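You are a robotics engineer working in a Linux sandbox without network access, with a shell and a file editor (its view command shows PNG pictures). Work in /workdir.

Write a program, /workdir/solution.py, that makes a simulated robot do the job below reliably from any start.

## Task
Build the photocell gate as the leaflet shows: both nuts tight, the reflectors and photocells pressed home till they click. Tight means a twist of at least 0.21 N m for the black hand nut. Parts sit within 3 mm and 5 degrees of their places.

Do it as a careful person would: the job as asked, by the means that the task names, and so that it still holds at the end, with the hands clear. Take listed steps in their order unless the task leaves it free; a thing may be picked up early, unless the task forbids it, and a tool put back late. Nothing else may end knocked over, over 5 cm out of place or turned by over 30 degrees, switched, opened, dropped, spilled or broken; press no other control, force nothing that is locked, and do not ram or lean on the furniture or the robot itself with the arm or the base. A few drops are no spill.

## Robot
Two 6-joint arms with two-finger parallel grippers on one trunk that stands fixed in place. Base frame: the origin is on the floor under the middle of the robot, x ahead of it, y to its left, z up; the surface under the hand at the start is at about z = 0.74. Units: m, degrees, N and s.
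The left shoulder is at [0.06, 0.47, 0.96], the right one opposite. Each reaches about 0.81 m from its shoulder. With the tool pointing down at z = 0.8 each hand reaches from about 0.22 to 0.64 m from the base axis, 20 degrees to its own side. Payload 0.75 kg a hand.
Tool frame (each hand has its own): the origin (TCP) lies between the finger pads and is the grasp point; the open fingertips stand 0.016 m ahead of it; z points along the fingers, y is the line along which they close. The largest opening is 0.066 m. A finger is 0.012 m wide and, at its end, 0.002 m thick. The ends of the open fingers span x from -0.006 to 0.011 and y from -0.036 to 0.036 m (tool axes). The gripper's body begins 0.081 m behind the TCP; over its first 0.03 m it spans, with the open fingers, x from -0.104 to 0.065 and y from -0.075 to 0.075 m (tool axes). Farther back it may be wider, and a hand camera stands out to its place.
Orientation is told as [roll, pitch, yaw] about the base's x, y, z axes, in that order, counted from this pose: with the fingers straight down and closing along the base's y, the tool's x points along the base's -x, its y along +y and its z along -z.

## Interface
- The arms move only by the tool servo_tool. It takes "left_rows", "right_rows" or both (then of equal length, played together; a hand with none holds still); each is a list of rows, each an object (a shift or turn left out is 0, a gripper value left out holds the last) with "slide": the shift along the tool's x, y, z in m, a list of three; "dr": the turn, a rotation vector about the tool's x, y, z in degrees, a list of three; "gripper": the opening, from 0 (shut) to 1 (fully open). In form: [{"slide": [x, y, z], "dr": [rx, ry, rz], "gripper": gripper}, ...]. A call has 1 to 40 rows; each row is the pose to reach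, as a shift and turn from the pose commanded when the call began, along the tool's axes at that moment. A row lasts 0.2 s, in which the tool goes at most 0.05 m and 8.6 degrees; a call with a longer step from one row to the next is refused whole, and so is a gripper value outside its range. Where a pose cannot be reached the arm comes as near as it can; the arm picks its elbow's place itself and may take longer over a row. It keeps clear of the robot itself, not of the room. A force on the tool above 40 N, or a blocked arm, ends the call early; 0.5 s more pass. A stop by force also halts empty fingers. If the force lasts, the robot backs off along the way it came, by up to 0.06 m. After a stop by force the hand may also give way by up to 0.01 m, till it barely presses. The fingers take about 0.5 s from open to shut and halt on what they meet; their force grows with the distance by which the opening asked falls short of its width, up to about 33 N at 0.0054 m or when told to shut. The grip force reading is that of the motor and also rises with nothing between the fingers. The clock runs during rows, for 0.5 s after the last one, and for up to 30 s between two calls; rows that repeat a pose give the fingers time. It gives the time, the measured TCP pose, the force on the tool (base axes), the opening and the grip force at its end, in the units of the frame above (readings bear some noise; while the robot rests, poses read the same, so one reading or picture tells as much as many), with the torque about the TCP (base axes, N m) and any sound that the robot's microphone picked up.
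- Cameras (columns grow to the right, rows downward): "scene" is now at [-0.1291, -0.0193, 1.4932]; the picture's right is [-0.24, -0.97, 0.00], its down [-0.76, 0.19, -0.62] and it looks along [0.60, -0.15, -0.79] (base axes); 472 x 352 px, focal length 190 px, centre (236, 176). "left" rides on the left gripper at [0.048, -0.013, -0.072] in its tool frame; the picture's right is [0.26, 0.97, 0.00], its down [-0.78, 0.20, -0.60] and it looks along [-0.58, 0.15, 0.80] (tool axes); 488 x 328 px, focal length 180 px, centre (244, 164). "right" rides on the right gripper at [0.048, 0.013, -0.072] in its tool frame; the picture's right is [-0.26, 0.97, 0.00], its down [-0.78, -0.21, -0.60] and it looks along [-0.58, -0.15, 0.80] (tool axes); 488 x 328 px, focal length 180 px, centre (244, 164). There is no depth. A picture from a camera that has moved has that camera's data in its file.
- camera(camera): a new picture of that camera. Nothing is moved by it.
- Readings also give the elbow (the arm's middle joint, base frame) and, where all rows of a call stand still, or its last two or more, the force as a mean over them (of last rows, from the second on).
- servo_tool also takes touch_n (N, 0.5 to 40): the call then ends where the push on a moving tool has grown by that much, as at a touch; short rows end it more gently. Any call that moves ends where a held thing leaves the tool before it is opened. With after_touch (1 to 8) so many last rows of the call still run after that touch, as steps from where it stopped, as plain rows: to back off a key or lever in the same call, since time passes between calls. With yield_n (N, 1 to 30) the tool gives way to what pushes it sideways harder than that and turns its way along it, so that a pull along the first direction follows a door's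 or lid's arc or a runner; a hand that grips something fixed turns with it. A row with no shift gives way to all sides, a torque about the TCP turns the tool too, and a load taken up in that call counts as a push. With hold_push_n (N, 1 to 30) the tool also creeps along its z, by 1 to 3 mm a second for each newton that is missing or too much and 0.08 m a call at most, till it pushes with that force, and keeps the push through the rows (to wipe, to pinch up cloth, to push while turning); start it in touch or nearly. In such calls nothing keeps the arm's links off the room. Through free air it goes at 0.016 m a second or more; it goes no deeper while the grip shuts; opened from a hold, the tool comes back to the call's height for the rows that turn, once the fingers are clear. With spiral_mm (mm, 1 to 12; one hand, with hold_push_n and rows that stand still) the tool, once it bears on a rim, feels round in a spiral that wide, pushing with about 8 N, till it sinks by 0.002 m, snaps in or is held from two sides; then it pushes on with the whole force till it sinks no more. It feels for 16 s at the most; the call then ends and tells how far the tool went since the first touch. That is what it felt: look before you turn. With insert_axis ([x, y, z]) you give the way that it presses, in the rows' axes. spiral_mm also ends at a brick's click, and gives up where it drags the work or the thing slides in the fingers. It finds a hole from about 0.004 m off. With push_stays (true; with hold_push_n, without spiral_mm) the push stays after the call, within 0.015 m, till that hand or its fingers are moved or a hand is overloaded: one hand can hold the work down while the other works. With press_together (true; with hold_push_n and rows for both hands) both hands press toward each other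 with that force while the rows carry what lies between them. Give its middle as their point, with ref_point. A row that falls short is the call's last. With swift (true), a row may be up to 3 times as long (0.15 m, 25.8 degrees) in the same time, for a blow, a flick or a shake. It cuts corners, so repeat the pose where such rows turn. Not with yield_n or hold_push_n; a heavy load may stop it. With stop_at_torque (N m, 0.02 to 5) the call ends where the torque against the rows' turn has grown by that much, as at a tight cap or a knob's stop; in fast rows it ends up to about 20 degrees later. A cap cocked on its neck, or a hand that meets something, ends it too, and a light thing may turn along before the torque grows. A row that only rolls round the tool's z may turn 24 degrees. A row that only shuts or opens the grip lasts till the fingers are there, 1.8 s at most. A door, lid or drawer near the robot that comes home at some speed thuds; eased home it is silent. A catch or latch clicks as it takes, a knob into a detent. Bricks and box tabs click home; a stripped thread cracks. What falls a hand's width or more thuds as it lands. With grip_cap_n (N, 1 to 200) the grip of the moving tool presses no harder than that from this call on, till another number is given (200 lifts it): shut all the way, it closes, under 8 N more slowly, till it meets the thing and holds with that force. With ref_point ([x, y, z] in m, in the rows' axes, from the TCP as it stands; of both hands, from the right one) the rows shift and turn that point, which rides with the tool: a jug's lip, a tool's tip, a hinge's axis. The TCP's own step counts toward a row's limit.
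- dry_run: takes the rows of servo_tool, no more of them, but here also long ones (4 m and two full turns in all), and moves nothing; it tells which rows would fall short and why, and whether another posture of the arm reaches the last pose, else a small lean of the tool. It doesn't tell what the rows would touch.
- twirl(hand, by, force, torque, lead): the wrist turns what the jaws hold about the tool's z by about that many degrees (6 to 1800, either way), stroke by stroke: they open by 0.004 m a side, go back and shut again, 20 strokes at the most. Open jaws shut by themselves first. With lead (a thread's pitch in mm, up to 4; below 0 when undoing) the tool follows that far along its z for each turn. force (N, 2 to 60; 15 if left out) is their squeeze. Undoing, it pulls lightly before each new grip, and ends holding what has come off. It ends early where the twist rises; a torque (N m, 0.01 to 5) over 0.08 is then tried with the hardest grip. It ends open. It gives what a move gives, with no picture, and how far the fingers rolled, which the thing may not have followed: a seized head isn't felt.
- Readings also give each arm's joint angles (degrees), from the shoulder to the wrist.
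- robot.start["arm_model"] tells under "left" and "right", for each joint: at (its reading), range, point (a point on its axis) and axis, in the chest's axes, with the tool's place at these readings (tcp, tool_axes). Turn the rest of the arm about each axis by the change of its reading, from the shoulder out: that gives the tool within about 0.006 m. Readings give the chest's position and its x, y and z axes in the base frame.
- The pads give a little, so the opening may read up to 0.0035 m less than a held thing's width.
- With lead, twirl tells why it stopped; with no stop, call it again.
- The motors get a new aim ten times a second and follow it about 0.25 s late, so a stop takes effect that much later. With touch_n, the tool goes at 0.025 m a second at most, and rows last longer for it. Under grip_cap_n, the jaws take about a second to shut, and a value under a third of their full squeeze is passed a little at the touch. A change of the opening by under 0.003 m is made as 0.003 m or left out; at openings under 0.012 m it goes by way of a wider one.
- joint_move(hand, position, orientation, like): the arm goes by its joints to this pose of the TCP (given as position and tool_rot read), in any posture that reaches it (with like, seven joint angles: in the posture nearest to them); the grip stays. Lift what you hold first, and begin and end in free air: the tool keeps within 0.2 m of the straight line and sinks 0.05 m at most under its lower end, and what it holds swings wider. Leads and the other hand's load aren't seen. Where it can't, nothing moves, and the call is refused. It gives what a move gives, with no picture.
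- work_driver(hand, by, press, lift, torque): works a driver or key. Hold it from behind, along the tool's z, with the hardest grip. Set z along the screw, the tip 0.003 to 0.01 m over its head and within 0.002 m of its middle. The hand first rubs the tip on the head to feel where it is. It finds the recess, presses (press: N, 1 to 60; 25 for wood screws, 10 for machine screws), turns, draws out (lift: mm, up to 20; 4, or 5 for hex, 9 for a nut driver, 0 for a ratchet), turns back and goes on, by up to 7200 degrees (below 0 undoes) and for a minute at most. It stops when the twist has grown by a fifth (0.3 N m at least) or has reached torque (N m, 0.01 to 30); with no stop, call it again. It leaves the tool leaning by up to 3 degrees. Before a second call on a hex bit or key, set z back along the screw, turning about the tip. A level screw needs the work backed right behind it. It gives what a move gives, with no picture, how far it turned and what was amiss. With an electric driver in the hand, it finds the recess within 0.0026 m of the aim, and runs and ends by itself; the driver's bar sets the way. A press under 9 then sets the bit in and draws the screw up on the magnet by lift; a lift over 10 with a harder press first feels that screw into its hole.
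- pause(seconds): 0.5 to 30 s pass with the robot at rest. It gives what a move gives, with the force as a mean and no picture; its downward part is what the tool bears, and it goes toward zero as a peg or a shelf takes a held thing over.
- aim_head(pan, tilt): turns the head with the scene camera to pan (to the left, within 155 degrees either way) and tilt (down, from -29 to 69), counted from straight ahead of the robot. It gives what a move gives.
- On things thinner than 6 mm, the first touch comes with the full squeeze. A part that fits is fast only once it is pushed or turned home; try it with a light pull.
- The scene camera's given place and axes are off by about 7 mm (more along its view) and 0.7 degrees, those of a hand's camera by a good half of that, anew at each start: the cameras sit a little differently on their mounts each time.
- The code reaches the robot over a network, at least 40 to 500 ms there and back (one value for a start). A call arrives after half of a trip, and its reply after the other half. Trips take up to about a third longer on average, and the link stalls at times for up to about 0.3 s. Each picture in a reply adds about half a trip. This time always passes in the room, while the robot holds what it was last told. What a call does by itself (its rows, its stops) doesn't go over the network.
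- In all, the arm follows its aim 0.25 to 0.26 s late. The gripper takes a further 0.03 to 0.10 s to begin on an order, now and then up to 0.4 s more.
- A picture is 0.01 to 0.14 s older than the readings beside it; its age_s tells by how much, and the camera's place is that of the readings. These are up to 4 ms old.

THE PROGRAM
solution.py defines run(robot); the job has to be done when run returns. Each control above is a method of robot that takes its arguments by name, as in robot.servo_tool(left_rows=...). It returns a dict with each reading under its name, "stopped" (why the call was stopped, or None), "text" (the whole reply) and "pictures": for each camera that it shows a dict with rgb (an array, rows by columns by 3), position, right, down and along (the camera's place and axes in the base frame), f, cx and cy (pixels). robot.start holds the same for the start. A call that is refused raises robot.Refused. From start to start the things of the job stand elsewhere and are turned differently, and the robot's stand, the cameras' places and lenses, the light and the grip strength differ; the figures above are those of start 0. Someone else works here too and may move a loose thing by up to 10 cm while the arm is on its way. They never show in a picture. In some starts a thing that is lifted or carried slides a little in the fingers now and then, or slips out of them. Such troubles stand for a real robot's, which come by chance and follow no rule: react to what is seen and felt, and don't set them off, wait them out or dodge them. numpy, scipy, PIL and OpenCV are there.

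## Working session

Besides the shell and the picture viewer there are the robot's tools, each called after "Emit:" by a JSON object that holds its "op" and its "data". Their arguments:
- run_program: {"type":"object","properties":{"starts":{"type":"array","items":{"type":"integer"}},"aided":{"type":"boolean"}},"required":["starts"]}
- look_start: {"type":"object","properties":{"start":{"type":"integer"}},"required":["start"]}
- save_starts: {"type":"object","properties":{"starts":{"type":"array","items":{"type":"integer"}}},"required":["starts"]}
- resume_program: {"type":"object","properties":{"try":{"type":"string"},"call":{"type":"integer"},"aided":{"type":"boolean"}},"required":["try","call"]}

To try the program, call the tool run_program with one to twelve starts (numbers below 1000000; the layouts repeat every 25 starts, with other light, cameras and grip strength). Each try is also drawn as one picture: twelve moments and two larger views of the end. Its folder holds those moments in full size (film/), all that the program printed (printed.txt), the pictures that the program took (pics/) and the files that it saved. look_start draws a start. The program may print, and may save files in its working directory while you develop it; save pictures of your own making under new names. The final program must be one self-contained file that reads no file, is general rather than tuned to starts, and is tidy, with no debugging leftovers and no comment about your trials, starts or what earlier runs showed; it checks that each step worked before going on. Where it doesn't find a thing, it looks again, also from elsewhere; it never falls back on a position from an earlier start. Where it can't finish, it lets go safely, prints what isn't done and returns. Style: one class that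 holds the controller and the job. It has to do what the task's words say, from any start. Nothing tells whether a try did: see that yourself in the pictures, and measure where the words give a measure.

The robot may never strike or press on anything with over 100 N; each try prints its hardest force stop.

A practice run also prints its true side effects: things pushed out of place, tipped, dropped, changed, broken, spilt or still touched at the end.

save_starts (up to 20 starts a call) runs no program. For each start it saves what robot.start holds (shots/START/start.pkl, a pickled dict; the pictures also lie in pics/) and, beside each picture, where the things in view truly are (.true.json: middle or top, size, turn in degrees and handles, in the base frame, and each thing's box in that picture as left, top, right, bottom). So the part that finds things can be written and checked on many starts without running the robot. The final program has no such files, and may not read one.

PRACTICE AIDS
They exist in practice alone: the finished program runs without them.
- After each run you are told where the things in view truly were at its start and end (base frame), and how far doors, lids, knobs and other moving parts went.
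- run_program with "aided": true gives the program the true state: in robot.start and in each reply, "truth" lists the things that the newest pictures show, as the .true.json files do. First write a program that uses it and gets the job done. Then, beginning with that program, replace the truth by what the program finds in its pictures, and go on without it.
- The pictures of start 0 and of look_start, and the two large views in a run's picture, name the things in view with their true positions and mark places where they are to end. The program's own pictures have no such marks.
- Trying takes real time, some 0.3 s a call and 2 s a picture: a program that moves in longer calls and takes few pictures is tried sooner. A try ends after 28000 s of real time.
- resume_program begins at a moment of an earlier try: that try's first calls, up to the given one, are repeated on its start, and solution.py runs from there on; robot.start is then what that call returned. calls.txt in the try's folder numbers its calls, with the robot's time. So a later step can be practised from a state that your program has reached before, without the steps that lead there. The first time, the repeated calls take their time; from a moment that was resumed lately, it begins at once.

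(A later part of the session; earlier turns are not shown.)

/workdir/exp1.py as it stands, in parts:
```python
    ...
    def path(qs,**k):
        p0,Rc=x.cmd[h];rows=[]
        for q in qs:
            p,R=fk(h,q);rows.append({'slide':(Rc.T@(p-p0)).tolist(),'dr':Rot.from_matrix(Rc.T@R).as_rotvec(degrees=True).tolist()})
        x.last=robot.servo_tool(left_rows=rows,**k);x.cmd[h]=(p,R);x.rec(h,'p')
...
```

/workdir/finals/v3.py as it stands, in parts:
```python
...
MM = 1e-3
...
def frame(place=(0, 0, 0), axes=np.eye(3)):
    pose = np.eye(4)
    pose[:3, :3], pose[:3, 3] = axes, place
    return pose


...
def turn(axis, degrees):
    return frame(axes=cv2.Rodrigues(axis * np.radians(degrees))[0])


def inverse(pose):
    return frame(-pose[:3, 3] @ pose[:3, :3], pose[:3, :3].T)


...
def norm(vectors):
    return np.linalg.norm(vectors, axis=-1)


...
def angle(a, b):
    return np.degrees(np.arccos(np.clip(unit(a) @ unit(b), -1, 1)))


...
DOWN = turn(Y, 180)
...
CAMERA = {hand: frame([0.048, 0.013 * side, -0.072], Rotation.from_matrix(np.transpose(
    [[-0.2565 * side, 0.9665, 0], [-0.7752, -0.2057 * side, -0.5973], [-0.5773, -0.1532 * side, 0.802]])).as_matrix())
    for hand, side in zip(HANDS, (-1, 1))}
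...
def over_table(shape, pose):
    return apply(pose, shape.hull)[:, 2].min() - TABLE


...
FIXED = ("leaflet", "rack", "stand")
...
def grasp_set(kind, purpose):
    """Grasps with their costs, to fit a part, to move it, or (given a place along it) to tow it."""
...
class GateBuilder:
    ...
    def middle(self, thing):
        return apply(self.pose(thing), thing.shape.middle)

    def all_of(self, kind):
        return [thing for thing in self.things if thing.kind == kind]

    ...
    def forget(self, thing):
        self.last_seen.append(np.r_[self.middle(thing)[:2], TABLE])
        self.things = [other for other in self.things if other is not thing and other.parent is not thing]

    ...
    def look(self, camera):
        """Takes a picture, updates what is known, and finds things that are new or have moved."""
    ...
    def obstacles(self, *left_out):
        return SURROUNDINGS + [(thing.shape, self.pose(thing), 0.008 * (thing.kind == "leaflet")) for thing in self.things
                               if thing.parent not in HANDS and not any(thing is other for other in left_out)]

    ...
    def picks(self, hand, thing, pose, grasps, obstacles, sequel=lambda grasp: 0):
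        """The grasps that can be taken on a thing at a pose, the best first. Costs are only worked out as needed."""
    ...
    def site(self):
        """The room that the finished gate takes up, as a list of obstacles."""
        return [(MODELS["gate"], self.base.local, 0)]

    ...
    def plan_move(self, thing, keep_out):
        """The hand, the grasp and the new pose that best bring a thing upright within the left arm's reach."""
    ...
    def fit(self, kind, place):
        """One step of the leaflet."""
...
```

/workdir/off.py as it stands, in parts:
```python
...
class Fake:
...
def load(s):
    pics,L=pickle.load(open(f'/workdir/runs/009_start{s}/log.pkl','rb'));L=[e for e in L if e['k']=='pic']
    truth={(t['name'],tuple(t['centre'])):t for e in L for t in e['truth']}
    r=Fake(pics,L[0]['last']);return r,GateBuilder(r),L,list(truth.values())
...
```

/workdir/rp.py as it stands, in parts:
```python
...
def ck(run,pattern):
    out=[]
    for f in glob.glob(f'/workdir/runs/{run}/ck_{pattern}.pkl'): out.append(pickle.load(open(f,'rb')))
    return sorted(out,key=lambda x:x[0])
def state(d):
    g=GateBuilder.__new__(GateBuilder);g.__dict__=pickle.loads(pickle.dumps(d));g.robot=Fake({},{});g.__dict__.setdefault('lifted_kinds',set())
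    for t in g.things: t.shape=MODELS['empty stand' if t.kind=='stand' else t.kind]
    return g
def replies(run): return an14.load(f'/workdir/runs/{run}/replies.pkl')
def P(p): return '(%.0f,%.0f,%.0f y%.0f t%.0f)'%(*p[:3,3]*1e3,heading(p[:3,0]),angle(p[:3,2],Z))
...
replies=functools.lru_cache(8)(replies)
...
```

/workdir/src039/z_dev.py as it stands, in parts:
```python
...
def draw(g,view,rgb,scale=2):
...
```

```bash
cd /workdir; ls runs/039_start1026/pics | tail -12; ls runs/039_start1026/pics | head -30 | tr '\n' ' '; cat runs/039_start1026/pics/$(ls runs/039_start1026/pics | grep json | sed -n 6p) | head -c 900; echo; cat src/c_filter.py | sed -n '/^class GateBuilder/,$p'
```

```text
766_left.json
766_left.png
773_left.json
773_left.png
775_left.json
775_left.png
777_left.json
777_left.png
790_left.json
790_left.png
793_right.json
793_right.png
000_left.json 000_left.png 000_right.json 000_right.png 000_scene.json 000_scene.png 008_scene.json 008_scene.png 011_right.json 011_right.png 013_right.json 013_right.png 016_right.json 016_right.png 018_right.json 018_right.png 022_right.json 022_right.png 026_left.json 026_left.png 028_left.json 028_left.png 031_left.json 031_left.png 033_left.json 033_left.png 036_left.json 036_left.png 040_right.json 040_right.png {"position": [0.2761, -0.1264, 1.0271], "right": [-0.675, 0.7356, 0.0582], "down": [0.6135, 0.5156, 0.5981], "along": [0.4099, 0.4393, -0.7993], "f": 180.2, "cx": 244.0, "cy": 164.0, "age_s": 0.027}
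class GateBuilder:
    def __init__(self, robot):
        self.robot, self.reading = robot, robot.start
        self.random = np.random.default_rng(0)
        self.eye = {hand: find_eye(hand, robot.start["pictures"][hand], self.opening(hand)) for hand in HANDS}
        self.errors = {"left": np.zeros(24), "right": np.zeros(24), "scene": np.zeros(6)}
        self.rows = {"left": slice(0, 24), "right": slice(24, 48), "scene": slice(48, 54)}
        self.covariance = np.diag(np.r_[ARM_DOUBT, LOCAL_DOUBT, ARM_DOUBT, LOCAL_DOUBT, SCENE_DOUBT] ** 2)
        self.last_look = {hand: self.tool(hand) for hand in HANDS}
        self.things, self.table_edge, self.last_seen, self.not_found, self.lifted_kinds = [], None, [], [], set()
        self.aim = {hand: self.joints(hand) + SAG for hand in HANDS}
        self.aim_known, self.sounds, self.steps, self.upright = dict.fromkeys(HANDS, False), "", STEPS, False

    # ------------------------------------------------------------ what is known

    def opening(self, hand):
        return self.reading[hand + "_gripper_width"]

    def joints(self, hand):
        axes = Rotation.from_euler("xyz", self.reading[hand + "_tool_rot"], degrees=True).as_matrix()
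        return backward(hand, frame(self.reading[hand + "_position"], axes) @ DOWN)

    def tool(self, hand):
        return calibrated(hand, self.joints(hand), self.errors[hand])

    def pose(self, thing):
        if thing.parent is None:
            return thing.local
        return (self.tool(thing.parent) if thing.parent in HANDS else self.pose(thing.parent)) @ thing.local

    def middle(self, thing):
        return apply(self.pose(thing), thing.shape.middle)

    def all_of(self, kind):
        return [thing for thing in self.things if thing.kind == kind]

    @property
    def base(self):
        for base in self.all_of("base"):
            return base
        raise Setback("the base is not found")

    def fitted(self, kind, place):
        return next((thing for thing in self.all_of(kind) if thing.seat == place), None)

    def missing(self):
        return [kind for kind in HANDLING if sum(thing.trust > 0 for thing in self.all_of(kind)) < KINDS[kind].count]

    def add(self, kind, parent, local, spread):
        used = [thing.rows.start for thing in self.things]
        first = next(row for row in range(self.rows["scene"].stop, 10 ** 4, 6) if row not in used)
        self.covariance = np.pad(self.covariance, (0, max(0, first + 6 - len(self.covariance))))
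        thing = Record(rows=slice(first, first + 6), kind=kind, shape=MODELS[kind], trust=1, fit=None, seat=None)
        self.things.append(thing)
        self.attach(thing, parent, local, spread)
        return thing

    def forget(self, thing):
        self.last_seen.append(np.r_[self.middle(thing)[:2], TABLE])
        self.things = [other for other in self.things if other is not thing and other.parent is not thing]

    def knows(self, thing):
        return any(other is thing for other in self.things)

    def attach(self, thing, parent, local, spread):
        """Lets a thing go with a hand, with the base or with the table (None) from now on."""
        thing.parent, thing.local = parent, local
        self.covariance[thing.rows] = self.covariance[:, thing.rows] = 0
        self.loosen(thing, spread)

    @staticmethod
    def slack(thing, spread):
        """A thing's covariance for doubts in its parent's axes, about the finger pads or else its own origin."""
        lever = adjoint(inverse(thing.local) @ frame(PAD if thing.parent in HANDS else thing.local[:3, 3]))
        return lever * spread ** 2 @ lever.T

    def loosen(self, thing, spread):
        self.covariance[thing.rows, thing.rows] += self.slack(thing, spread)

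    def correct(self, change):
        self.errors = {name: errors + change[self.rows[name]] for name, errors in self.errors.items()}
        for thing in self.things:
            thing.local = thing.local @ twist(change[thing.rows])

    def off_table(self, points):
        """How far points lie outside the table's edge (below zero: inside)."""
        return (points[..., :2] @ self.table_edge[:, :2].T + self.table_edge[:, 2]).max(-1)

    # ------------------------------------------------------------ seeing

    def camera_pose(self, view, errors=None):
        errors = self.errors[view.camera] if errors is None else errors
        if view.camera == "scene":
            return view.given @ twist(errors)
        return calibrated(view.camera, view.joints, errors) @ self.eye[view.camera]

    @staticmethod
    def fingers(opening):
        return [np.diag([1, side, 1, 1]) @ frame(Y * opening / 2) for side in (1, -1)]

    def take_view(self, camera):
        picture = self.robot.camera(camera=camera)["pictures"][camera]
        axes = Rotation.from_matrix(np.c_[picture["right"], picture["down"], picture["along"]]).as_matrix()
        view = Record(camera=camera, focal=picture["f"], centre=np.array([picture["cx"], picture["cy"]]) - 0.5,
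                      size=np.array(picture["rgb"].shape[1::-1]), given=frame(picture["position"], axes), fingers=[])
        if camera in HANDS:
            view.joints = backward(camera, view.given @ inverse(CAMERA[camera]))
            view.fingers = [(FINGER, inverse(self.eye[camera]) @ pose, MM) for pose in self.fingers(self.opening(camera))]
            self.forget_local_error(camera)
        view.clear = ~grown(sum((silhouette(view, FINGER, pose) for _, pose, _ in view.fingers), np.zeros(view.size[::-1])), 2)
        ground = self.ground(view)
        near = np.all(np.abs(ground[..., :2] - [0.5, 0.05]) < [0.27, 0.52], -1) & view.clear
        for thing, pose in zip(self.things, self.placed(view)):
            near &= silhouette(view, thing.shape, pose) == 0
        describe(view, picture["rgb"].astype(np.float32), near)
        if self.table_edge is None:
            solid = cv2.morphologyEx(view.table.astype(np.uint8), cv2.MORPH_OPEN, np.ones((5, 5)))
            labels = cv2.connectedComponents(solid)[1]
            top = labels == np.bincount(labels[near & (solid > 0)]).argmax()
            self.table_edge = ConvexHull(cv2.approxPolyDP(cv2.convexHull(np.float32(ground[top, :2])), 0.02, True)[:, 0]).equations
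        return view

    def forget_local_error(self, hand):
        """What the calibration leaves unexplained holds only near the pose where it was seen."""
        moved = untwist(inverse(self.last_look[hand]) @ self.tool(hand))
        kept = 0.9 * np.exp(-norm(moved[:3]) / 0.12 - norm(moved[3:]) / 0.7)
        rows = slice(self.rows[hand].stop - 6, self.rows[hand].stop)
        self.errors[hand][18:] *= kept
        self.covariance[rows] *= kept
        self.covariance[:, rows] *= kept
        self.covariance[rows, rows] += np.diag(LOCAL_DOUBT ** 2) * (1 - kept ** 2)
        self.last_look[hand] = self.tool(hand)

    def ground(self, view, pixels=None, height=TABLE):
        """Where the rays through pixels (all, if left out) meet a level plane."""
        if pixels is None:
            pixels = np.dstack(np.meshgrid(*map(np.arange, view.size)))
        camera = self.camera_pose(view)
        rays = (pixels - view.centre) / view.focal @ camera[:3, :2].T + camera[:3, 2]
        return camera[:3, 3] + rays * (height - camera[2, 3]) / np.minimum(rays[..., 2:], -1e-3)

    def placed(self, view):
        """Every thing's pose in the camera's frame."""
        to_camera = inverse(self.camera_pose(view))
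        return [inverse(self.eye[view.camera]) @ thing.local if thing.parent == view.camera else to_camera @ self.pose(thing)
                for thing in self.things]

    def blockers(self, view, thing, poses):
        return view.fingers + [(other.shape, at, 0.5 * MM) for other, at in zip(self.things, poses) if other is not thing]

    def outlines(self, view, things):
        """For those of the things that show: the thing, its pose in the camera's frame and its edges."""
        poses, found = self.placed(view), []
        for thing, pose in zip(self.things, poses):
            if any(thing is other for other in things):
                edges = outline(view, thing.shape, pose, self.blockers(view, thing, poses))
                if edges.weights.sum() > 3:
                    found.append((thing, pose, edges))
        return found

    def lever(self, view, thing, pose):
        """How a thing's twist in the camera's frame depends on the filter's state."""
        lever = np.zeros((6, len(self.covariance)))
        lever[:, thing.rows] = adjoint(pose)
        if thing.parent != view.camera:
            lever[:, self.rows[view.camera]] = -view.lever
            if thing.parent is not None:
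                lever[:, thing.parent.rows] = adjoint(pose @ inverse(thing.local))
        return lever

    def refine(self, view, shape, pose, covariance, blockers, tries=1):
        """Fits one model alone, with its doubt given as a twist in the camera's frame. Gives the best fit, if any."""
        first, fits = outline(view, shape, pose, blockers), []
        for _ in range(tries if first.weights.sum() > 3 else 0):
            change = search(view, first, covariance, self.random)[0]
            for reach in (3, 2, 2):
                edges = outline(view, shape, twist(change) @ pose, blockers)
                if edges.weights.sum() < 3:
                    break
                fit = measure(view, edges, reach)
                pull = np.linalg.solve(np.eye(6) + fit.matrix @ covariance, fit.vector + fit.matrix @ change)
                change = covariance @ pull
            else:
                fit.pose, fit.score = twist(change) @ pose, fit.size * (fit.match + 0.3 * fit.fill - 0.5) - 0.2 * pull @ change
                fits.append(fit)
        return max(fits, key=lambda fit: fit.score, default=None)

    def follow_load(self, view, thing):
        """Finds how the held thing sits in the fingers. The farther it has slid, the more doubt is left."""
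        blockers, to_camera, found = self.blockers(view, thing, self.placed(view)), inverse(self.eye[view.camera]), []
        for odds, swing, slip in SLIPS:
            if not any(fit.match > 0.8 - 0.01 * odds for _, fit, _ in found):
                pose = to_camera @ frame(PAD) @ turn(Y, swing) @ frame(-PAD) @ thing.local
                spread = self.covariance[thing.rows, thing.rows] + self.slack(thing, slip)
                fit = self.refine(view, thing.shape, pose, adjoint(pose) @ spread @ adjoint(pose).T, blockers, 10)
                found += [(fit.score - odds, fit, spread)] if self.fits(fit) else []
        if found:
            _, fit, self.covariance[thing.rows, thing.rows] = max(found, key=lambda item: item[0])
            thing.local = self.eye[view.camera] @ fit.pose

    def fit_things(self, view, things):
        """Moves the filter's state so that the things fit the picture. Gives the new covariance."""
        total = np.zeros(len(self.covariance))
        shown = self.outlines(view, things)
        standing = sorted((item for item in shown if item[0].parent != view.camera), key=lambda item: -item[2].weights.sum())
        if standing:
            lever = self.lever(view, *standing[0][:2])
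            spread = lever @ self.covariance @ lever.T
            edges = Record(**{name: np.concatenate([getattr(item[2], name) for item in standing])
                              for name in ("points", "normals", "weights", "colours")})
            if doubt(view, edges, spread) > 1.5:
                total = self.covariance @ lever.T @ np.linalg.solve(spread, search(view, edges, spread, self.random)[0])
                self.correct(total)
                shown = self.outlines(view, things)
        for thing, pose, edges in (item for item in shown if item[0].parent != view.camera):
            spread = adjoint(pose) @ self.covariance[thing.rows, thing.rows] @ adjoint(pose).T
            unsure = doubt(view, edges, spread) > 1.5 and edges.weights.sum() > 8 and thing.kind not in FIXED
            tries = 8 if shimmers(thing.kind, thing.local) else 3
            fit = unsure and self.refine(view, thing.shape, pose, spread, self.blockers(view, thing, self.placed(view)), tries)
            if fit:
                change = np.zeros(len(total))
                change[thing.rows] = untwist(inverse(pose) @ fit.pose)
                self.correct(change)
                total = total + change
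        covariance = self.covariance
        for reach in (5, 3, 2, 2):
            levers, matrix, vector = [], [], []
            for thing, pose, edges in self.outlines(view, things):
                thing.fit, lever = measure(view, edges, reach), self.lever(view, thing, pose)
                levers.append(lever)
                matrix.append(thing.fit.matrix @ lever)
                vector.append(thing.fit.vector + matrix[-1] @ total)
            if levers:
                spread, matrix = self.covariance @ np.vstack(levers).T, np.vstack(matrix)
                gain = spread @ np.linalg.inv(np.eye(len(matrix)) + matrix @ spread)
                change = gain @ np.concatenate(vector) - total
                self.correct(change)
                total, covariance = total + change, self.covariance - gain @ (matrix @ self.covariance)
        return (covariance + covariance.T) / 2

    def snapshot(self):
        return self.errors, self.covariance.copy(), [(thing, thing.local) for thing in self.things]

    def go_back(self, errors, covariance, poses):
        self.errors, self.covariance = errors, covariance.copy()
        for thing, pose in poses:
            thing.local = pose

    def track(self, view):
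        """Updates the filter from a picture, leaving out things that are not where they were."""
        camera = self.camera_pose(view)
        view.lever = np.transpose([untwist(inverse(camera) @ self.camera_pose(view, self.errors[view.camera] + 1e-6 * step)) / 1e-6
                                   for step in np.eye(len(self.errors[view.camera]))])
        for thing in self.things:
            thing.fit = None
            if self.is_loose(thing):
                self.loosen(thing, doubts(1.5, 0.5, 1.5, 2) if shimmers(thing.kind, thing.local) else doubts(0.15, 0, 0, 0.1))
            elif thing.parent == view.camera:
                self.follow_load(view, thing)
        things = [thing for thing in self.things if thing.kind != "leaflet"
                  and (thing.parent not in HANDS or thing.parent == view.camera)]
        before = self.snapshot()
        while True:
            covariance = self.fit_things(view, things)
            if not any(thing.fit and not self.fits(thing.fit) for thing in things):
                break
            things = [thing for thing in things if self.fits(thing.fit)]
            self.go_back(*before)
        self.covariance = covariance

    def refit(self, view, thing):
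        """Looks whether a long thing that fits poorly has been nudged, or taken one hole off. Tells whether it has."""
        group = [other for other in self.things if (other is thing or other.parent is thing) and other.fit]
        fits, before = [other.fit for other in group], self.snapshot()

        def match():
            return np.average([other.fit.match for other in group], weights=[other.fit.size for other in group])

        least = match() + 0.15 if sum(fit.size for fit in fits) > 15 else 1
        for shift in () if least > 0.98 else PEG_PLACES if thing.kind == "bar" else (0,):
            thing.local = thing.local @ frame(X * shift * MM)
            self.loosen(thing, doubts(6, 0, 0, 3))
            self.fit_things(view, group)
            if match() > max(least, 0.75) and sum(other.fit.size - 0.7 * fit.size for other, fit in zip(group, fits)) > 0:
                return True
            self.go_back(*before)
        for other, fit in zip(group, fits):
            other.fit = fit
        return False

    def update_trust(self):
        for thing in self.things:
            fit = thing.fit
            if fit and thing.seat is None and thing.parent not in HANDS:
                if fit.share > 0.5 and fit.size > 10 or fit.size > 50 and self.fits(fit):
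                    gone = fit.fill < 0.15 and fit.match < 0.35
                    thing.trust = min(thing.trust + (1 if self.fits(fit) else -2 if gone else -1), 3)

    @staticmethod
    def fits(fit):
        """Tells whether a fit shows a thing: by its edges and its colour, or by very good edges, as metal mirrors the table."""
        return fit is not None and (fit.match > 0.45 and fit.fill > 0.25 or fit.match > 0.72 and fit.size > 10)

    def detect(self, view, kind, perched=False):
        """Looks for things of a kind that nothing known explains: on the table, or else perched on something."""
        wanted, to_camera, found = KINDS[kind], inverse(self.camera_pose(view)), False
        free = view.free
        if perched:
            others = {RED, GREEN, BLUE_OR_BLACK, GREY, BLACK} - {wanted.colour}
            free = view.clear & ~grown(sum((silhouette(view, shape, pose, others) for shape, pose, _ in view.known), 0 * free), 2)
        _, labels, stats, centres = cv2.connectedComponentsWithStats(np.uint8(free & (view.colours[wanted.colour] > 0.5)))
        for label in 1 + np.argsort(-stats[1:, 4])[:8]:
            # A further one of a kind is only looked for upright, where someone may have moved one.
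            sure = sum(thing.seat is not None or thing.parent in HANDS for thing in self.all_of(kind))
            complete = wanted.count <= sum(thing.trust > 0 and (not thing.fit or self.fits(thing.fit)) for thing in self.all_of(kind))
            if sure == wanted.count or complete and (wanted.count == 1 or kind == "post" or perched):
                break
            blob, heights = (labels == label) & (view.free | perched), np.arange(0, 0.15, 2 * MM)
            ray = apply(to_camera, [self.ground(view, centres[label], TABLE + height) for height in heights])
            support = heights[hidden(ray, view.known).argmin()] + 2 * MM if perched else 0
            blur = ray[0, 2] / view.focal / MM
            if perched and (blur > 2.5 or self.room(MODELS["nut"], frame(ray[0]), view.known) > 0.035):
                continue
            if blob.sum() >= 8 and wanted.area[0] < blob.sum() * blur ** 2 < wanted.area[1]:
                rests = wanted.rests[:1] if complete or blur > 2.6 and kind != "post" else wanted.rests
                pose = self.explain(view, kind, blob, rests, support)
                if pose is not None:
                    self.admit(kind, pose, resting_doubts(pose, 2 + 2 * blur))
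                    self.account_for(view, MODELS[kind], to_camera @ pose)
                    found = True
        return found

    @staticmethod
    def account_for(view, shape, pose):
        view.free = view.free & ~grown(silhouette(view, shape, pose), 6 if shape is MODELS["leaflet"] else 2)
        view.known.append((shape, pose, 0.5 * MM))

    def guesses(self, view, kind, blob, rest, period, support, blockers):
        """The likeliest poses (camera frame), with their doubts, of a thing that rests in one way and shows as a patch."""
        shape, to_camera, found = MODELS[kind], inverse(self.camera_pose(view)), []
        spot = apply(on_table(kind, rest), np.array(KINDS[kind].spot) * MM)
        points = self.ground(view, np.argwhere(blob)[:, ::-1], spot[2] + support)
        middle, long = points.mean(0), norm((rest[:3, :3] @ shape.half)[:2]) > 0.05
        if long:
            axis = np.linalg.eigh(np.cov(points[:, :2].T))[1][:, 1]
            yaws = heading(axis) - (90 if kind == "post" else 0) + np.arange(0, period, 180)
        else:
            yaws = np.arange(0, max(period, 1), 20)
        rise, tilt = (5, 12) if support else (0.5, 0.3 if rest is UPRIGHT else 3)
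        for yaw in yaws:
            lever = to_camera @ frame(middle) @ turn(Z, yaw)
            pose, lever = lever @ frame(-spot) @ on_table(kind, rest), adjoint(lever)
            spread = lever * doubts(0.2 * shape.radius / MM if long else 4, rise, tilt, 8 * (period > 0)) ** 2 @ lever.T
            edges = outline(view, shape, pose, blockers)
            if edges.weights.sum() > 5:
                change, score = search(view, edges, spread, self.random)
                found.append((score, twist(change) @ pose, spread / 9))
        return [guess[1:] for guess in sorted(found, key=lambda guess: -guess[0])[:3]]

    def explain(self, view, kind, blob, rests, support):
        """The pose of a kind of thing that explains a patch of its colour, if there is one. With support it may tilt."""
        shape, blockers, best, chosen = MODELS[kind], view.fingers + ([] if support else view.known), 0, None
        for rest, period in rests:
            for pose, spread in self.guesses(view, kind, blob, rest, period, support, blockers):
                fit = self.refine(view, shape, pose, spread, blockers, 4 if support or shimmers(kind, rest) else 1)
                if fit and fit.match > (0.55 if rest is UPRIGHT and not support else 0.7) and fit.fill > 0.4 and fit.share > 0.4:
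                    covered, pose = grown(silhouette(view, shape, fit.pose), 1)[blob].mean(), self.camera_pose(view) @ fit.pose
                    score = fit.match + 0.5 * fit.fill + covered + 0.12 * (rest is UPRIGHT)
                    room = min(self.room(shape, fit.pose, view.known), over_table(shape, pose))
                    if covered > 0.6 and score > best and -5.5 * MM < room < 0.01:
                        best, chosen = score, pose if support else self.rested(kind, pose)
        return chosen

    @staticmethod
    def is_reversed(view, thing, pose):
        """Tells whether a close picture shows that a thing is the other way round than it was taken to be."""
        ends = ENDS[thing.kind]
        eye = inverse(pose)[:3, 3] - Z * ends.length / 2 * MM
        if thing.kind == "post":
            outlines = [outline(view, thing.shape, at, view.fingers) for at in (pose, reversed_pose("post", pose))]
            now, other = (measure(view, edges, 2).match if edges.weights.sum() > 30 else np.nan for edges in outlines)
            return other > now + 0.04
        if norm(eye) > 0.16 or abs(unit(eye)[2]) < 0.35 or thing.fit.share < 0.8:
            return False
        height = ends.length * (eye[2] > 0)
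        inner, outer = (np.median(pixel_values(view.red[None], 0, project(view, apply(pose, prism(disc(size), height, height) * MM))))
                        for size in (ends.circle, 21))
        return (inner - outer > ends.limit) != (eye[2] > 0)

    @staticmethod
    def rested(kind, pose):
        """A pose laid exactly on the table. Blocks and the bar are the same either way up."""
        middle = apply(pose, MODELS[kind].middle)
        if kind in ("block", "bar") and pose[2, 2] < -0.7:
            pose = frame(middle) @ turn(pose[:3, 0], 180) @ frame(-middle) @ pose
        pose = aligned(pose, middle, Z)
        if kind == "photocell":
            pose = frame(middle) @ turn(np.cross(pose[:3, 2], Z), DIP) @ frame(-middle) @ pose
        return on_table(kind, pose)

    def admit(self, kind, pose, spread):
        """Enters a thing that was found, in place of the one that it most likely is."""
        middle = apply(pose, MODELS[kind].middle)
        same = [thing for thing in self.all_of(kind) if KINDS[kind].count == 1
                or thing.parent is None and norm(self.middle(thing) - middle) < 0.02]
        if kind == "stand":
            for thing in same:
                self.forget(thing)
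            stand = self.add(kind, None, pose, spread)
            stand.shape = MODELS["empty stand"]
            for x in STAND_PLACES:
                self.add("post", stand, frame((x * MM, 0, 5 * MM)), doubts(0.4, 0.3, 0.5, 1.5))
        elif same:
            flipped = kind == "base" and same[0].local[:3, 0] @ pose[:3, 0] < 0
            self.attach(same[0], None, pose @ turn(Z, 180 * flipped), spread)
            same[0].trust, same[0].fit = 1, None
        else:
            self.add(kind, None, pose, spread)

    def look(self, camera):
        """Takes a picture, updates what is known, and finds things that are new or have moved."""
        view = self.take_view(camera)
        self.track(view)
        if any([self.refit(view, thing) for thing in self.things if thing.kind in ("base", "bar") and thing.parent is None]):
            self.track(view)
        self.update_trust()
        view.free, view.known = view.clear & (self.off_table(self.ground(view)) < -5 * MM), []
        for thing, pose in zip(self.things, self.placed(view)):
            if thing.kind in ENDS and thing.parent is None and self.fits(thing.fit) and self.is_reversed(view, thing, pose):
                local = reversed_pose(thing.kind, thing.local)
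                self.attach(thing, None, local, resting_doubts(local, 3))
            if thing.parent is not None or not thing.fit or self.fits(thing.fit) or thing.trust > 1 and thing.kind in FIXED:
                self.account_for(view, thing.shape, pose)
        found = [self.detect(view, kind) for kind in KINDS if kind != ("post" if camera == "scene" else "leaflet")]
        if camera in HANDS:
            found += [self.detect(view, kind, True) for kind in self.missing() if kind in self.lifted_kinds]
        for thing in self.things:
            refuted = thing.trust < 0 or thing.trust == 0 and thing.kind not in self.missing()
            if refuted and (self.is_loose(thing) or getattr(thing.parent, "kind", None) == "base"):
                self.forget(thing)
        if any(found):
            self.track(view)
        return view
```

```bash
cd /workdir; export OMP_NUM_THREADS=1 OPENBLAS_NUM_THREADS=1; cat off.py; cat > t1026.py <<'E'
from rp import *
import time
n,d=ck('040_start1026','photocell52_695')[0]
g=state(d);t=[x for x in g.all_of('photocell') if x.seat is None][0];L=t.local.copy()
print(P(L),g.middle(t),[(x.kind,P(x.local)) for x in g.things if x.parent is None])
def test(name,pose):
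    t.local=pose;t0=time.time()
    pk=list(islice(g.picks('right',t,t.local,grasp_set('photocell','move'),g.obstacles(t)),400))
    pl=g.plan_move(t,g.site())
    print(name,P(pose),'picks',len(pk),pk and '%.1f'%pk[0][0],'plan',pl and (pl[0],'%.0f'%angle((t.local@pl[1])[:3,2],-Z),P(pl[2])),'%.1fs'%(time.time()-t0),flush=True)
m=g.middle(t);about=lambda R:frame(m)@R@frame(-m)@L
test('same',L)
for a in (-12,-6,6,12): test(f'yaw{a}',about(turn(Z,a)))
for a in (-8,-4,4,8): test(f'pitch{a}',about(turn(Y,a)))
for v in ((8,0,0),(-8,0,0),(0,8,0),(0,-8,0),(0,16,0),(0,0,-3),(0,0,-6),(0,0,3)): test(f'shift{v}',frame(np.array(v)*MM)@L)
test('reversed',about(turn(Z,180)))
E
python3 t1026.py
```

```text
# offline replay of logged pictures through the filter
import os,pickle,sys,time,numpy as np,cv2
cv2.setNumThreads(1)
src=''.join(open(f'/workdir/{os.environ.get("SRC","src")}/{f}.py').read() for f in('a_geometry','b_models','b_parts','b_vision','c_filter','d_motion','e_plan','f_job') if os.path.exists(f'/workdir/src/{f}.py'))
os.makedirs(f'/tmp/g{os.getpid()}',exist_ok=True);open(f'/tmp/g{os.getpid()}/gate_src.py','w').write(src);sys.path.insert(0,f'/tmp/g{os.getpid()}')
from gate_src import *
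import gate_src as G
from mont import mont
np.set_printoptions(linewidth=200,suppress=True,precision=2)
NAME={'gate base':'base','gate post':'post','guide block':'block','cross bar':'bar','black hand nut':'nut','barrel photocell':'photocell','reflector':'reflector','leaflet':'leaflet'}
class Fake:
    def __init__(s,pics,last): s.start=dict(last,pictures=pics)
    def camera(s,camera): return {'pictures':{camera:s.pic}}
def draw(g,view,rgb,scale=2):
    m=cv2.resize(rgb[...,::-1],None,fx=scale,fy=scale,interpolation=cv2.INTER_CUBIC);L=[]
    for t,pose,e in g.outlines(view,g.things):
        col=(255,255,0) if g.fits(t.fit) else (255,0,255)
        for u in e.pixels: cv2.circle(m,tuple(int(round(((a+.5)*scale-.5)*16)) for a in u),8,col,-1,cv2.LINE_AA,4)
        L.append((e.pixels.mean(0)*scale,t))
    flip=view.camera!='scene'
    if flip: m=m[::-1,::-1].copy()
    for u,t in L:
        if flip: u=np.array(m.shape[1::-1])-u
        if t.fit: cv2.putText(m,f'{t.kind[:3]} {t.fit.match*100:.0f} {t.fit.fill*100:.0f}',(int(u[0])+8,int(u[1])+25),0,.4,(0,255,255),1,cv2.LINE_AA)
    return m
def load(s):
    pics,L=pickle.load(open(f'/workdir/runs/009_start{s}/log.pkl','rb'));L=[e for e in L if e['k']=='pic']
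    truth={(t['name'],tuple(t['centre'])):t for e in L for t in e['truth']}
    r=Fake(pics,L[0]['last']);return r,GateBuilder(r),L,list(truth.values())
def report(g,truth):
    out=[];used=set()
    for t in truth:
        c=[x for x in g.all_of(NAME[t['name']]) if norm(g.middle(x)-t['centre'])<.04]
        if not c: out.append(f"MISSING {t['name']} {t['centre']}");continue
        x=min(c,key=lambda x:norm(g.middle(x)-t['centre']));used.add(id(x));out.append(f"{x.kind[:3]}{np.round((g.middle(x)-t['centre'])*1e3).astype(int)}")
    for x in g.things:
        if id(x) not in used and x.kind not in FIXED: out.append(f"EXTRA {x.kind} {np.round(g.middle(x)*1e3).astype(int)} t{x.trust}")
    return ' '.join(out)+' '+' '.join(f'{x.kind}{np.round(g.middle(x)*1e3).astype(int)}t{x.trust}' for x in g.things if x.kind in('rack','stand'))
if __name__=='__main__':
    for s in map(int,sys.argv[1:]):
        r,g,L,truth=load(s);ims=[];t0=time.time()
        for e in L:
            r.pic=e['pic'];g.reading=e['last'];v=g.look(e['h']);ims.append(draw(g,v,e['pic']['rgb']))
        print(s,'%.1fs'%(time.time()-t0),report(g,truth))
        pickle.dump(ims,open(f'/tmp/ims{s}.pkl','wb'))
(612,-358,750 y91 t90) [ 0.66 -0.36  0.75] [('leaflet', '(680,33,741 y-92 t0)'), ('base', '(356,277,742 y-95 t0)'), ('stand', '(557,263,740 y89 t0)'), ('rack', '(578,-234,740 y90 t0)'), ('photocell', '(612,-358,750 y91 t90)')]
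same (612,-358,750 y91 t90) picks 20 2.3 plan ('right', '17', '(319,-17,753 y150 t90)') 0.4s
yaw-12 (613,-349,750 y79 t90) picks 23 2.3 plan ('right', '12', '(319,-17,753 y150 t90)') 0.1s
yaw-6 (612,-353,750 y85 t90) picks 20 2.3 plan ('right', '17', '(319,-17,753 y150 t90)') 0.1s
yaw6 (613,-362,750 y97 t90) picks 18 2.3 plan ('right', '17', '(319,-17,753 y150 t90)') 0.1s
yaw12 (613,-367,750 y103 t90) picks 16 2.4 plan ('right', '17', '(319,-17,753 y150 t90)') 0.1s
pitch-8 (613,-358,744 y91 t82) picks 41 0.8 plan ('right', '15', '(319,-17,753 y150 t90)') 0.2s
pitch-4 (612,-358,747 y91 t86) picks 31 0.8 plan ('right', '16', '(319,-17,753 y150 t90)') 0.1s
pitch4 (612,-358,753 y90 t94) picks 8 3.9 plan ('right', '22', '(319,-17,753 y150 t90)') 0.1s
pitch8 (613,-358,756 y90 t98) picks 2 4.6 plan ('right', '38', '(435,45,753 y144 t90)') 0.1s
shift(8, 0, 0) (620,-358,750 y91 t90) picks 18 2.4 plan ('right', '17', '(319,-17,753 y150 t90)') 0.1s
shift(-8, 0, 0) (604,-358,750 y91 t90) picks 19 2.2 plan ('right', '12', '(319,-17,753 y150 t90)') 0.1s
shift(0, 8, 0) (612,-350,750 y91 t90) picks 20 2.3 plan ('right', '17', '(319,-17,753 y150 t90)') 0.1s
shift(0, -8, 0) (612,-366,750 y91 t90) picks 20 2.2 plan ('right', '17', '(319,-17,753 y150 t90)') 0.1s
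shift(0, 16, 0) (612,-342,750 y91 t90) picks 17 2.3 plan ('right', '17', '(319,-17,753 y150 t90)') 0.1s
shift(0, 0, -3) (612,-358,747 y91 t90) picks 0 [] plan None 0.1s
shift(0, 0, -6) (612,-358,744 y91 t90) picks 0 [] plan None 0.1s
shift(0, 0, 3) (612,-358,753 y91 t90) picks 48 0.7 plan ('right', '17', '(319,-17,753 y150 t90)') 0.2s
reversed (698,-357,750 y-89 t90) picks 24 1.0 plan ('right', '8', '(361,57,753 y-30 t90)') 0.5s
```

```bash
cd /workdir; cat src/d_motion.py
```

```text
    # ------------------------------------------------------------ moving

    def call(self, control, **arguments):
        try:
            self.reading = {**self.reading, **getattr(self.robot, control)(**arguments)}
        except self.robot.Refused as refusal:
            raise Setback(f"{control} was refused: {refusal}") from refusal
        self.sounds += self.reading["text"].lower()

    def joints_for(self, hand, pose, rounds=3):
        """Joint readings at which the tool truly has a pose."""
        joints = backward(hand, pose)
        for _ in range(rounds):
            joints = backward(hand, forward(hand, joints) @ inverse(calibrated(hand, joints, self.errors[hand])) @ pose)
        return joints

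    def reaches(self, hand, pose, spare=1.0):
        if norm(pose[:3, 3] - pose[:3, 2] * WRIST - SHOULDER[hand]) > 0.61:
            return False
        joints = self.joints_for(hand, pose, 1)
        return bool(np.all(joints > JOINT_LOW + spare * JOINT_SPARE) and np.all(joints < JOINT_HIGH - spare * JOINT_SPARE))

    def held(self, hand):
        return next((thing for thing in self.things if thing.parent == hand), None)

    def obstacles(self, *left_out):
        return SURROUNDINGS + [(thing.shape, self.pose(thing), 0.008 * (thing.kind == "leaflet")) for thing in self.things
                               if thing.parent not in HANDS and not any(thing is other for other in left_out)]

    @staticmethod
    def room(shape, pose, obstacles):
        return min((gap(shape, pose, other, at) - margin for other, at, margin in obstacles), default=FAR)

    def command(self, hand, steps, opening=None, **options):
        """Commands a series of joint angles. Tells whether the arm got through unstopped."""
        rows = []
        for before, after in zip([self.aim[hand]] + steps, steps):
            change = untwist(inverse(forward(hand, before)) @ forward(hand, after))
            count = int(max(norm(change[:3]) / 0.03, norm(change[3:]) / 0.13, np.abs(after - before).max() / 8.2)) + 1
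            rows += [before + (after - before) * (k + 1) / count for k in range(count)]
        grip = {} if opening is None else {"gripper": min(opening / WIDEST, 1)}
        for first in range(0, len(rows), 40):
            batch, start = rows[first:first + 40], inverse(forward(hand, self.aim[hand]))
            changes = [untwist(start @ forward(hand, joints)) for joints in batch]
            self.call("servo_tool", **options, **{hand + "_rows": [
                dict(slide=change[:3].tolist(), dr=np.degrees(change[3:]).tolist(), **grip) for change in changes]})
            if self.reading["stopped"] or "out of reach" in self.reading["text"]:
                # The robot now commands the pose at which it stopped, which can only be guessed.
                lead = np.minimum(SAG + FRICTION, 0) if self.reading["stopped"] else SAG
                self.aim[hand], self.aim_known[hand] = self.joints(hand) + lead, False
                return False
            self.aim[hand] = batch[-1]
        return True

    def follow(self, hand, poses, opening=None, **options):
        """Moves the tool through true poses, with each joint's command ahead by its friction."""
        steps, before = [], self.joints(hand)
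        lead = np.clip(self.aim[hand] - before - SAG, -FRICTION, FRICTION)
        for pose in poses:
            joints = self.joints_for(hand, pose, 2)
            lead = np.clip(lead + 4 * (joints - before), -FRICTION, FRICTION)
            steps.append(np.clip(joints + SAG + lead, JOINT_LOW, JOINT_HIGH))
            before = joints
        return self.command(hand, steps, opening, **options)

    def glide(self, hand, goal, step=6 * MM, opening=None, **options):
        """Moves the tool on a straight line and slows down at its end."""
        start = self.tool(hand)
        poses = line(start, goal, step)
        return self.follow(hand, poses[:-1] + line(([start] + poses)[-2], goal, step / 2.5), opening, **options)

    def swings(self, hand, point):
        """For a degree of each joint: how far a point of the tool goes, and how far the tool turns about the upright."""
        joints, columns = self.joints(hand), []
        for step in np.eye(6) / 2:
            before, after = (calibrated(hand, joints + side * step, self.errors[hand]) for side in (-1, 1))
            columns.append(np.r_[apply(after, point) - apply(before, point), untwist(after @ inverse(before))[5]])
        return np.transpose(columns)

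    def nudges(self, hand, point, shifts):
        """Turns of the wrist's light joints that shift a point of the tool sideways."""
        return np.array(shifts) @ np.pad(np.linalg.pinv(self.swings(hand, point)[[0, 1, 3], 3:])[:, :2].T, ((0, 0), (3, 0)))

    def bear(self, hand, point, forces, shifts=((0, 0),)):
        """Bears down with a point of the tool, by the give of the joints: a series of forces, and shifts sideways."""
        yields = -np.outer(forces, self.swings(hand, point)[2]) / DEG / STIFFNESS
        return self.command(hand, list(self.joints(hand) + SAG + yields + self.nudges(hand, point, shifts)))

    def settle(self, hand, goal, point, tolerance):
        """Brings a point of the tool to where it is in the goal pose. The last bit is left to the wrist."""
        for _ in range(5):
            joints, miss = self.joints(hand), apply(goal, point) - apply(self.tool(hand), point)
            near = abs(miss[2]) < 2.5 * MM and norm(untwist(inverse(goal) @ self.tool(hand))[3:]) < 1.2 * DEG
            if near and norm(miss[:2]) < tolerance:
                return
            change = self.joints_for(hand, goal) - joints
            if near and norm(miss[:2]) < 2.5 * MM:
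                change = 0.8 * self.nudges(hand, point, miss[:2])
            lead, way = self.aim[hand] - joints - SAG, np.sign(change)
            target = joints + SAG + np.where(np.abs(change) > LEAST_STEP, change + way * np.maximum(way * lead, FRICTION), 0.5 * lead)
            if not self.command(hand, list(np.linspace(self.aim[hand], target, 4)[1:]) + [target]):
                return

    def grip(self, hand, opening, force=FULL_GRIP):
        """Sets the opening (millimetres; 0 grips) and tells what it has become."""
        self.command(hand, [self.aim[hand]] * (3 if force == FULL_GRIP else 6), opening, grip_cap_n=force)
        return self.opening(hand) / MM

    def roll(self, hand, degrees, **options):
        """Turns the wrist's last joint alone; below zero is clockwise."""
        return self.command(hand, [self.aim[hand] + np.eye(6)[5] * degrees] * 2, **options)

    def find_aim(self, hand):
        """In free air: makes the commanded pose a known one again."""
        if not self.aim_known[hand]:
            joints = np.clip(self.joints(hand) + SAG, JOINT_LOW + 1, JOINT_HIGH - 1)
            pose = forward(hand, joints) @ DOWN
            with suppress(Setback):
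                self.call("joint_move", hand=hand, position=pose[:3, 3].tolist(),
                          orientation=Rotation.from_matrix(pose[:3, :3]).as_euler("xyz", degrees=True).tolist())
                self.aim[hand], self.aim_known[hand] = joints, True

    def raised(self, hand, pose, height):
        """A pose lifted to a height, and drawn toward the shoulder as far as the arm's reach asks for."""
        pose = lifted(pose, max(height - pose[2, 3], 0))
        for _ in range(12):
            if self.reaches(hand, pose, 0.5):
                break
            pose = frame(unit((SHOULDER[hand] - pose[:3, 3] + pose[:3, 2] * WRIST) * [1, 1, 0]) * 0.01) @ pose
        return pose

    def route(self, hand, goal):
        """The lowest way to a pose on which the hand and its load keep clear of everything."""
        start, load, obstacles = self.tool(hand), self.held(hand), self.obstacles()
        shapes = [(gripper(hand, round(self.opening(hand) / MM) if load else WIDEST), np.eye(4))]
        shapes += [(load.shape, load.local)] if load else []

        def free(pose):
            return min(min(self.room(shape, pose @ local, obstacles), over_table(shape, pose @ local)) for shape, local in shapes)

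        # The room that is asked for grows with the way from either end; an end that is hemmed in is left straight upward.
        ends = [(pose, free(pose) - 2 * MM, 0.15 if free(pose) > 0 else 3) for pose in (start, goal)]
        best = (-np.inf, None)
        for height in np.r_[0, max(start[2, 3], goal[2, 3]) + np.arange(0, 0.26, 0.025)]:
            first, last = self.raised(hand, start, height), self.raised(hand, goal, height)
            a, b = self.joints_for(hand, first), self.joints_for(hand, last)
            count = int(max(norm(first[:3, 3] - last[:3, 3]) / 0.022, np.abs(a - b).max() / 7)) + 2
            middle = [calibrated(hand, joints, self.errors[hand]) for joints in np.linspace(a, b, count)]
            poses, spare = line(start, first, 0.015) + middle + [last] + line(last, goal, 0.012), np.inf
            for pose in poses:
                wanted = min([0.018] + [least + growth * norm((pose - end)[:2, 3]) for end, least, growth in ends])
                spare = min(spare, free(pose) - wanted)
                if spare < best[0]:
                    break
            if spare > best[0]:
                best = (spare, poses)
            if spare >= 0:
                break
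        return best[1]

    def travel(self, hand, goal, opening=None):
        """Takes a hand through free air to a pose, with the other arm out of its way."""
        other = HANDS[hand == "left"]
        if goal is not PARK[hand]:
            self.park(other)
        for _ in range(3):
            self.find_aim(hand)
            if self.follow(hand, self.route(hand, goal), opening):
                break
            self.check_load(hand)
            self.glide(hand, self.raised(hand, self.tool(hand), self.tool(hand)[2, 3] + 0.04))
        self.check_load(hand)

    def park(self, hand):
        if norm(self.tool(hand)[:3, 3] - PARK[hand][:3, 3]) > 0.05:
            self.travel(hand, PARK[hand], None if self.held(hand) else WIDEST)

    def check_load(self, hand):
        """Raises Setback if the fingers have lost what they held."""
        load = self.held(hand)
        for _ in range(5):
            if not load or self.reading[hand + "_grasp_force"] > 5 and self.opening(hand) / MM > 0.6 * HANDLING[load.kind].width:
                return
            if self.grip(hand, 0) < 0.6 * HANDLING[load.kind].width:
                break
        self.forget(load)
        raise Setback(f"the {load.kind} slipped out of the fingers")
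```

```bash
cd /workdir; export OMP_NUM_THREADS=1 OPENBLAS_NUM_THREADS=1; grep -n "^DIP\|DIP =" src/*.py; cat > r1026.py <<'E'
from rp import *
import json,glob
D='runs/039_start1026/pics/'
def pic(f):
    d=json.load(open(f));d['rgb']=cv2.imread(f[:-5]+'.png')[...,::-1].copy();return d
R=replies('040_start1026');start=R[0][2]
r=Fake({c:pic(D+f'000_{c}.json') for c in('left','right','scene')},start);g=GateBuilder(r)
for f in sorted(glob.glob(D+'*.json'))[3:]:
    cam=f[:-5].split('_')[-1];r.pic=p=pic(f)
    if cam!='scene':
        ax=Rotation.from_matrix(np.c_[p['right'],p['down'],p['along']]).as_matrix();t=frame(p['position'],ax)@inverse(CAMERA[cam])
        g.reading={**g.reading,cam+'_position':t[:3,3],cam+'_tool_rot':Rotation.from_matrix((t@DOWN)[:3,:3]).as_euler('xyz',degrees=True)}
        n=int(os.path.basename(f)[:3])
        if cam=='left' and n>45: continue
    g.look(cam)
    L=[t for t in g.things if t.kind not in FIXED and norm(g.middle(t)[:2]-[.66,-.35])<.1]
    print(os.path.basename(f),' '.join(f"{t.kind[:3]}{P(t.local)}t{t.trust}"+(f'[{t.fit.match:.2f} {t.fit.fill:.2f} s{t.fit.size:.0f}]' if t.fit else '') for t in L if t.kind=='photocell'),[t.kind[:3] for t in L],flush=True)
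E
timeout 280 python3 r1026.py 2>&1 | cut -c1-200
```

```text
src/c_filter.py:9:DIP = 5.5
008_scene.json  ['ref', 'nut']
011_right.json  ['ref', 'nut']
013_right.json  ['ref', 'nut']
016_right.json  ['ref', 'nut']
018_right.json pho(613,-360,748 y93 t87)t1[0.90 0.87 s50] ['ref', 'nut', 'pho']
022_right.json pho(613,-360,750 y92 t89)t2[0.90 0.86 s24] ['ref', 'nut', 'pho']
026_left.json pho(612,-361,751 y91 t88)t3[0.65 0.73 s20] ['ref', 'nut', 'pho']
028_left.json pho(612,-362,751 y90 t89)t3[0.84 0.75 s16] ['ref', 'nut', 'pho']
031_left.json pho(611,-362,751 y90 t89)t3 ['ref', 'nut', 'pho']
033_left.json pho(611,-362,751 y90 t89)t3 ['ref', 'nut', 'pho']
036_left.json pho(611,-362,751 y90 t89)t3 ['ref', 'nut', 'pho']
040_right.json pho(613,-359,752 y90 t92)t3[0.87 0.86 s21] ['ref', 'nut', 'pho']
044_left.json pho(613,-359,752 y90 t92)t3 ['ref', 'nut', 'pho']
101_right.json pho(612,-360,752 y89 t90)t3[0.94 0.94 s8] ['ref', 'nut', 'pho']
103_right.json pho(612,-360,752 y89 t90)t3 ['ref', 'nut', 'pho']
108_right.json pho(612,-360,752 y89 t90)t3 ['ref', 'nut', 'pho']
111_right.json pho(612,-360,752 y89 t90)t3 ['ref', 'nut', 'pho']
116_right.json pho(612,-360,752 y89 t90)t3 ['ref', 'nut', 'pho']
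164_right.json pho(612,-360,752 y92 t89)t3[0.90 0.88 s42] ['ref', 'nut', 'pho']
166_right.json pho(613,-360,752 y92 t90)t3[0.73 0.76 s42] ['ref', 'nut', 'pho']
170_right.json pho(613,-360,752 y92 t90)t2[0.44 0.11 s42] ['ref', 'nut', 'pho']
173_right.json pho(613,-360,752 y92 t90)t2 ['ref', 'nut', 'pho']
178_right.json pho(613,-360,752 y92 t90)t2 ['ref', 'nut', 'pho']
242_right.json pho(612,-360,752 y92 t92)t3[0.90 0.50 s59] ['ref', 'nut', 'pho']
244_right.json pho(612,-360,753 y92 t91)t3[0.92 0.50 s64] ['ref', 'nut', 'pho']
251_right.json pho(611,-360,753 y92 t91)t3[0.90 0.50 s65] ['ref', 'nut', 'pho']
254_right.json pho(611,-360,753 y92 t91)t3 ['ref', 'nut', 'pho']
259_right.json pho(611,-361,753 y92 t91)t3 ['ref', 'nut', 'pho']
456_right.json pho(611,-361,753 y92 t91)t3 ['ref', 'nut', 'pho']
458_right.json pho(611,-361,753 y92 t91)t3 ['ref', 'nut', 'pho']
465_right.json pho(611,-361,753 y92 t91)t3 ['ref', 'nut', 'pho']
467_right.json pho(611,-361,753 y92 t91)t3 ['ref', 'nut', 'pho']
472_right.json pho(611,-361,753 y92 t91)t3 ['ref', 'nut', 'pho']
579_right.json pho(611,-361,752 y91 t89)t3[0.89 0.89 s72] ['ref', 'nut', 'pho']
581_right.json pho(611,-360,752 y91 t89)t3[0.70 0.86 s68] ['nut', 'pho']
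590_right.json pho(611,-360,752 y91 t89)t2[0.41 0.40 s78] ['nut', 'pho']
592_right.json pho(611,-360,752 y91 t89)t2 ['nut', 'pho']
598_right.json pho(611,-360,752 y91 t89)t2 ['nut', 'pho']
699_right.json pho(611,-360,752 y92 t90)t3[0.89 0.83 s34] ['nut', 'pho']
701_right.json pho(611,-360,752 y92 t90)t3 ['nut', 'pho']
707_right.json pho(613,-359,752 y92 t88)t3[0.68 0.50 s5] ['nut', 'pho']
709_right.json pho(613,-359,752 y92 t88)t3 ['nut', 'pho']
714_right.json pho(613,-359,752 y92 t88)t3 ['nut', 'pho']
747_right.json pho(613,-361,752 y90 t91)t3[0.85 0.88 s22] ['nut', 'pho']
749_right.json pho(613,-361,752 y90 t91)t1[0.00 0.11 s20] ['nut', 'pho']
753_right.json  ['nut']
755_right.json  ['nut']
760_right.json  ['nut']
793_right.json  ['nut']
```

```bash
cd /workdir; export OMP_NUM_THREADS=1 OPENBLAS_NUM_THREADS=1; cat > s1026.py <<'E'
from rp import *
import json,glob
D='runs/039_start1026/pics/'
def pic(f):
    d=json.load(open(f));d['rgb']=cv2.imread(f[:-5]+'.png')[...,::-1].copy();return d
n,d=ck('040_start1026','photocell52_691')[0]
for seed in range(8):
    g=state(d);g.random=np.random.default_rng(seed);t=[x for x in g.all_of('photocell') if x.seat is None][0];g.forget(t)
    g.robot.pic=p=pic(D+'793_right.json');cam='right'
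    ax=Rotation.from_matrix(np.c_[p['right'],p['down'],p['along']]).as_matrix();t=frame(p['position'],ax)@inverse(CAMERA[cam])
    g.reading={**g.reading,cam+'_position':t[:3,3],cam+'_tool_rot':Rotation.from_matrix((t@DOWN)[:3,:3]).as_euler('xyz',degrees=True)}
    v=g.look(cam)
    for t in g.things:
        if t.seat is None and t.kind not in FIXED+('base',):
            pl=g.plan_move(t,g.site());print(seed,t.kind,P(t.local),g.middle(t)*1e3,'over %.1f'%(over_table(t.shape,t.local)*1e3),t.trust,t.fit and '%.2f %.2f'%(t.fit.match,t.fit.fill),pl and pl[0])
    if seed==0: cv2.imwrite('/tmp/v.png',draw(g,v,p['rgb'],3))
E
python3 s1026.py
```

```text
(no output)
```

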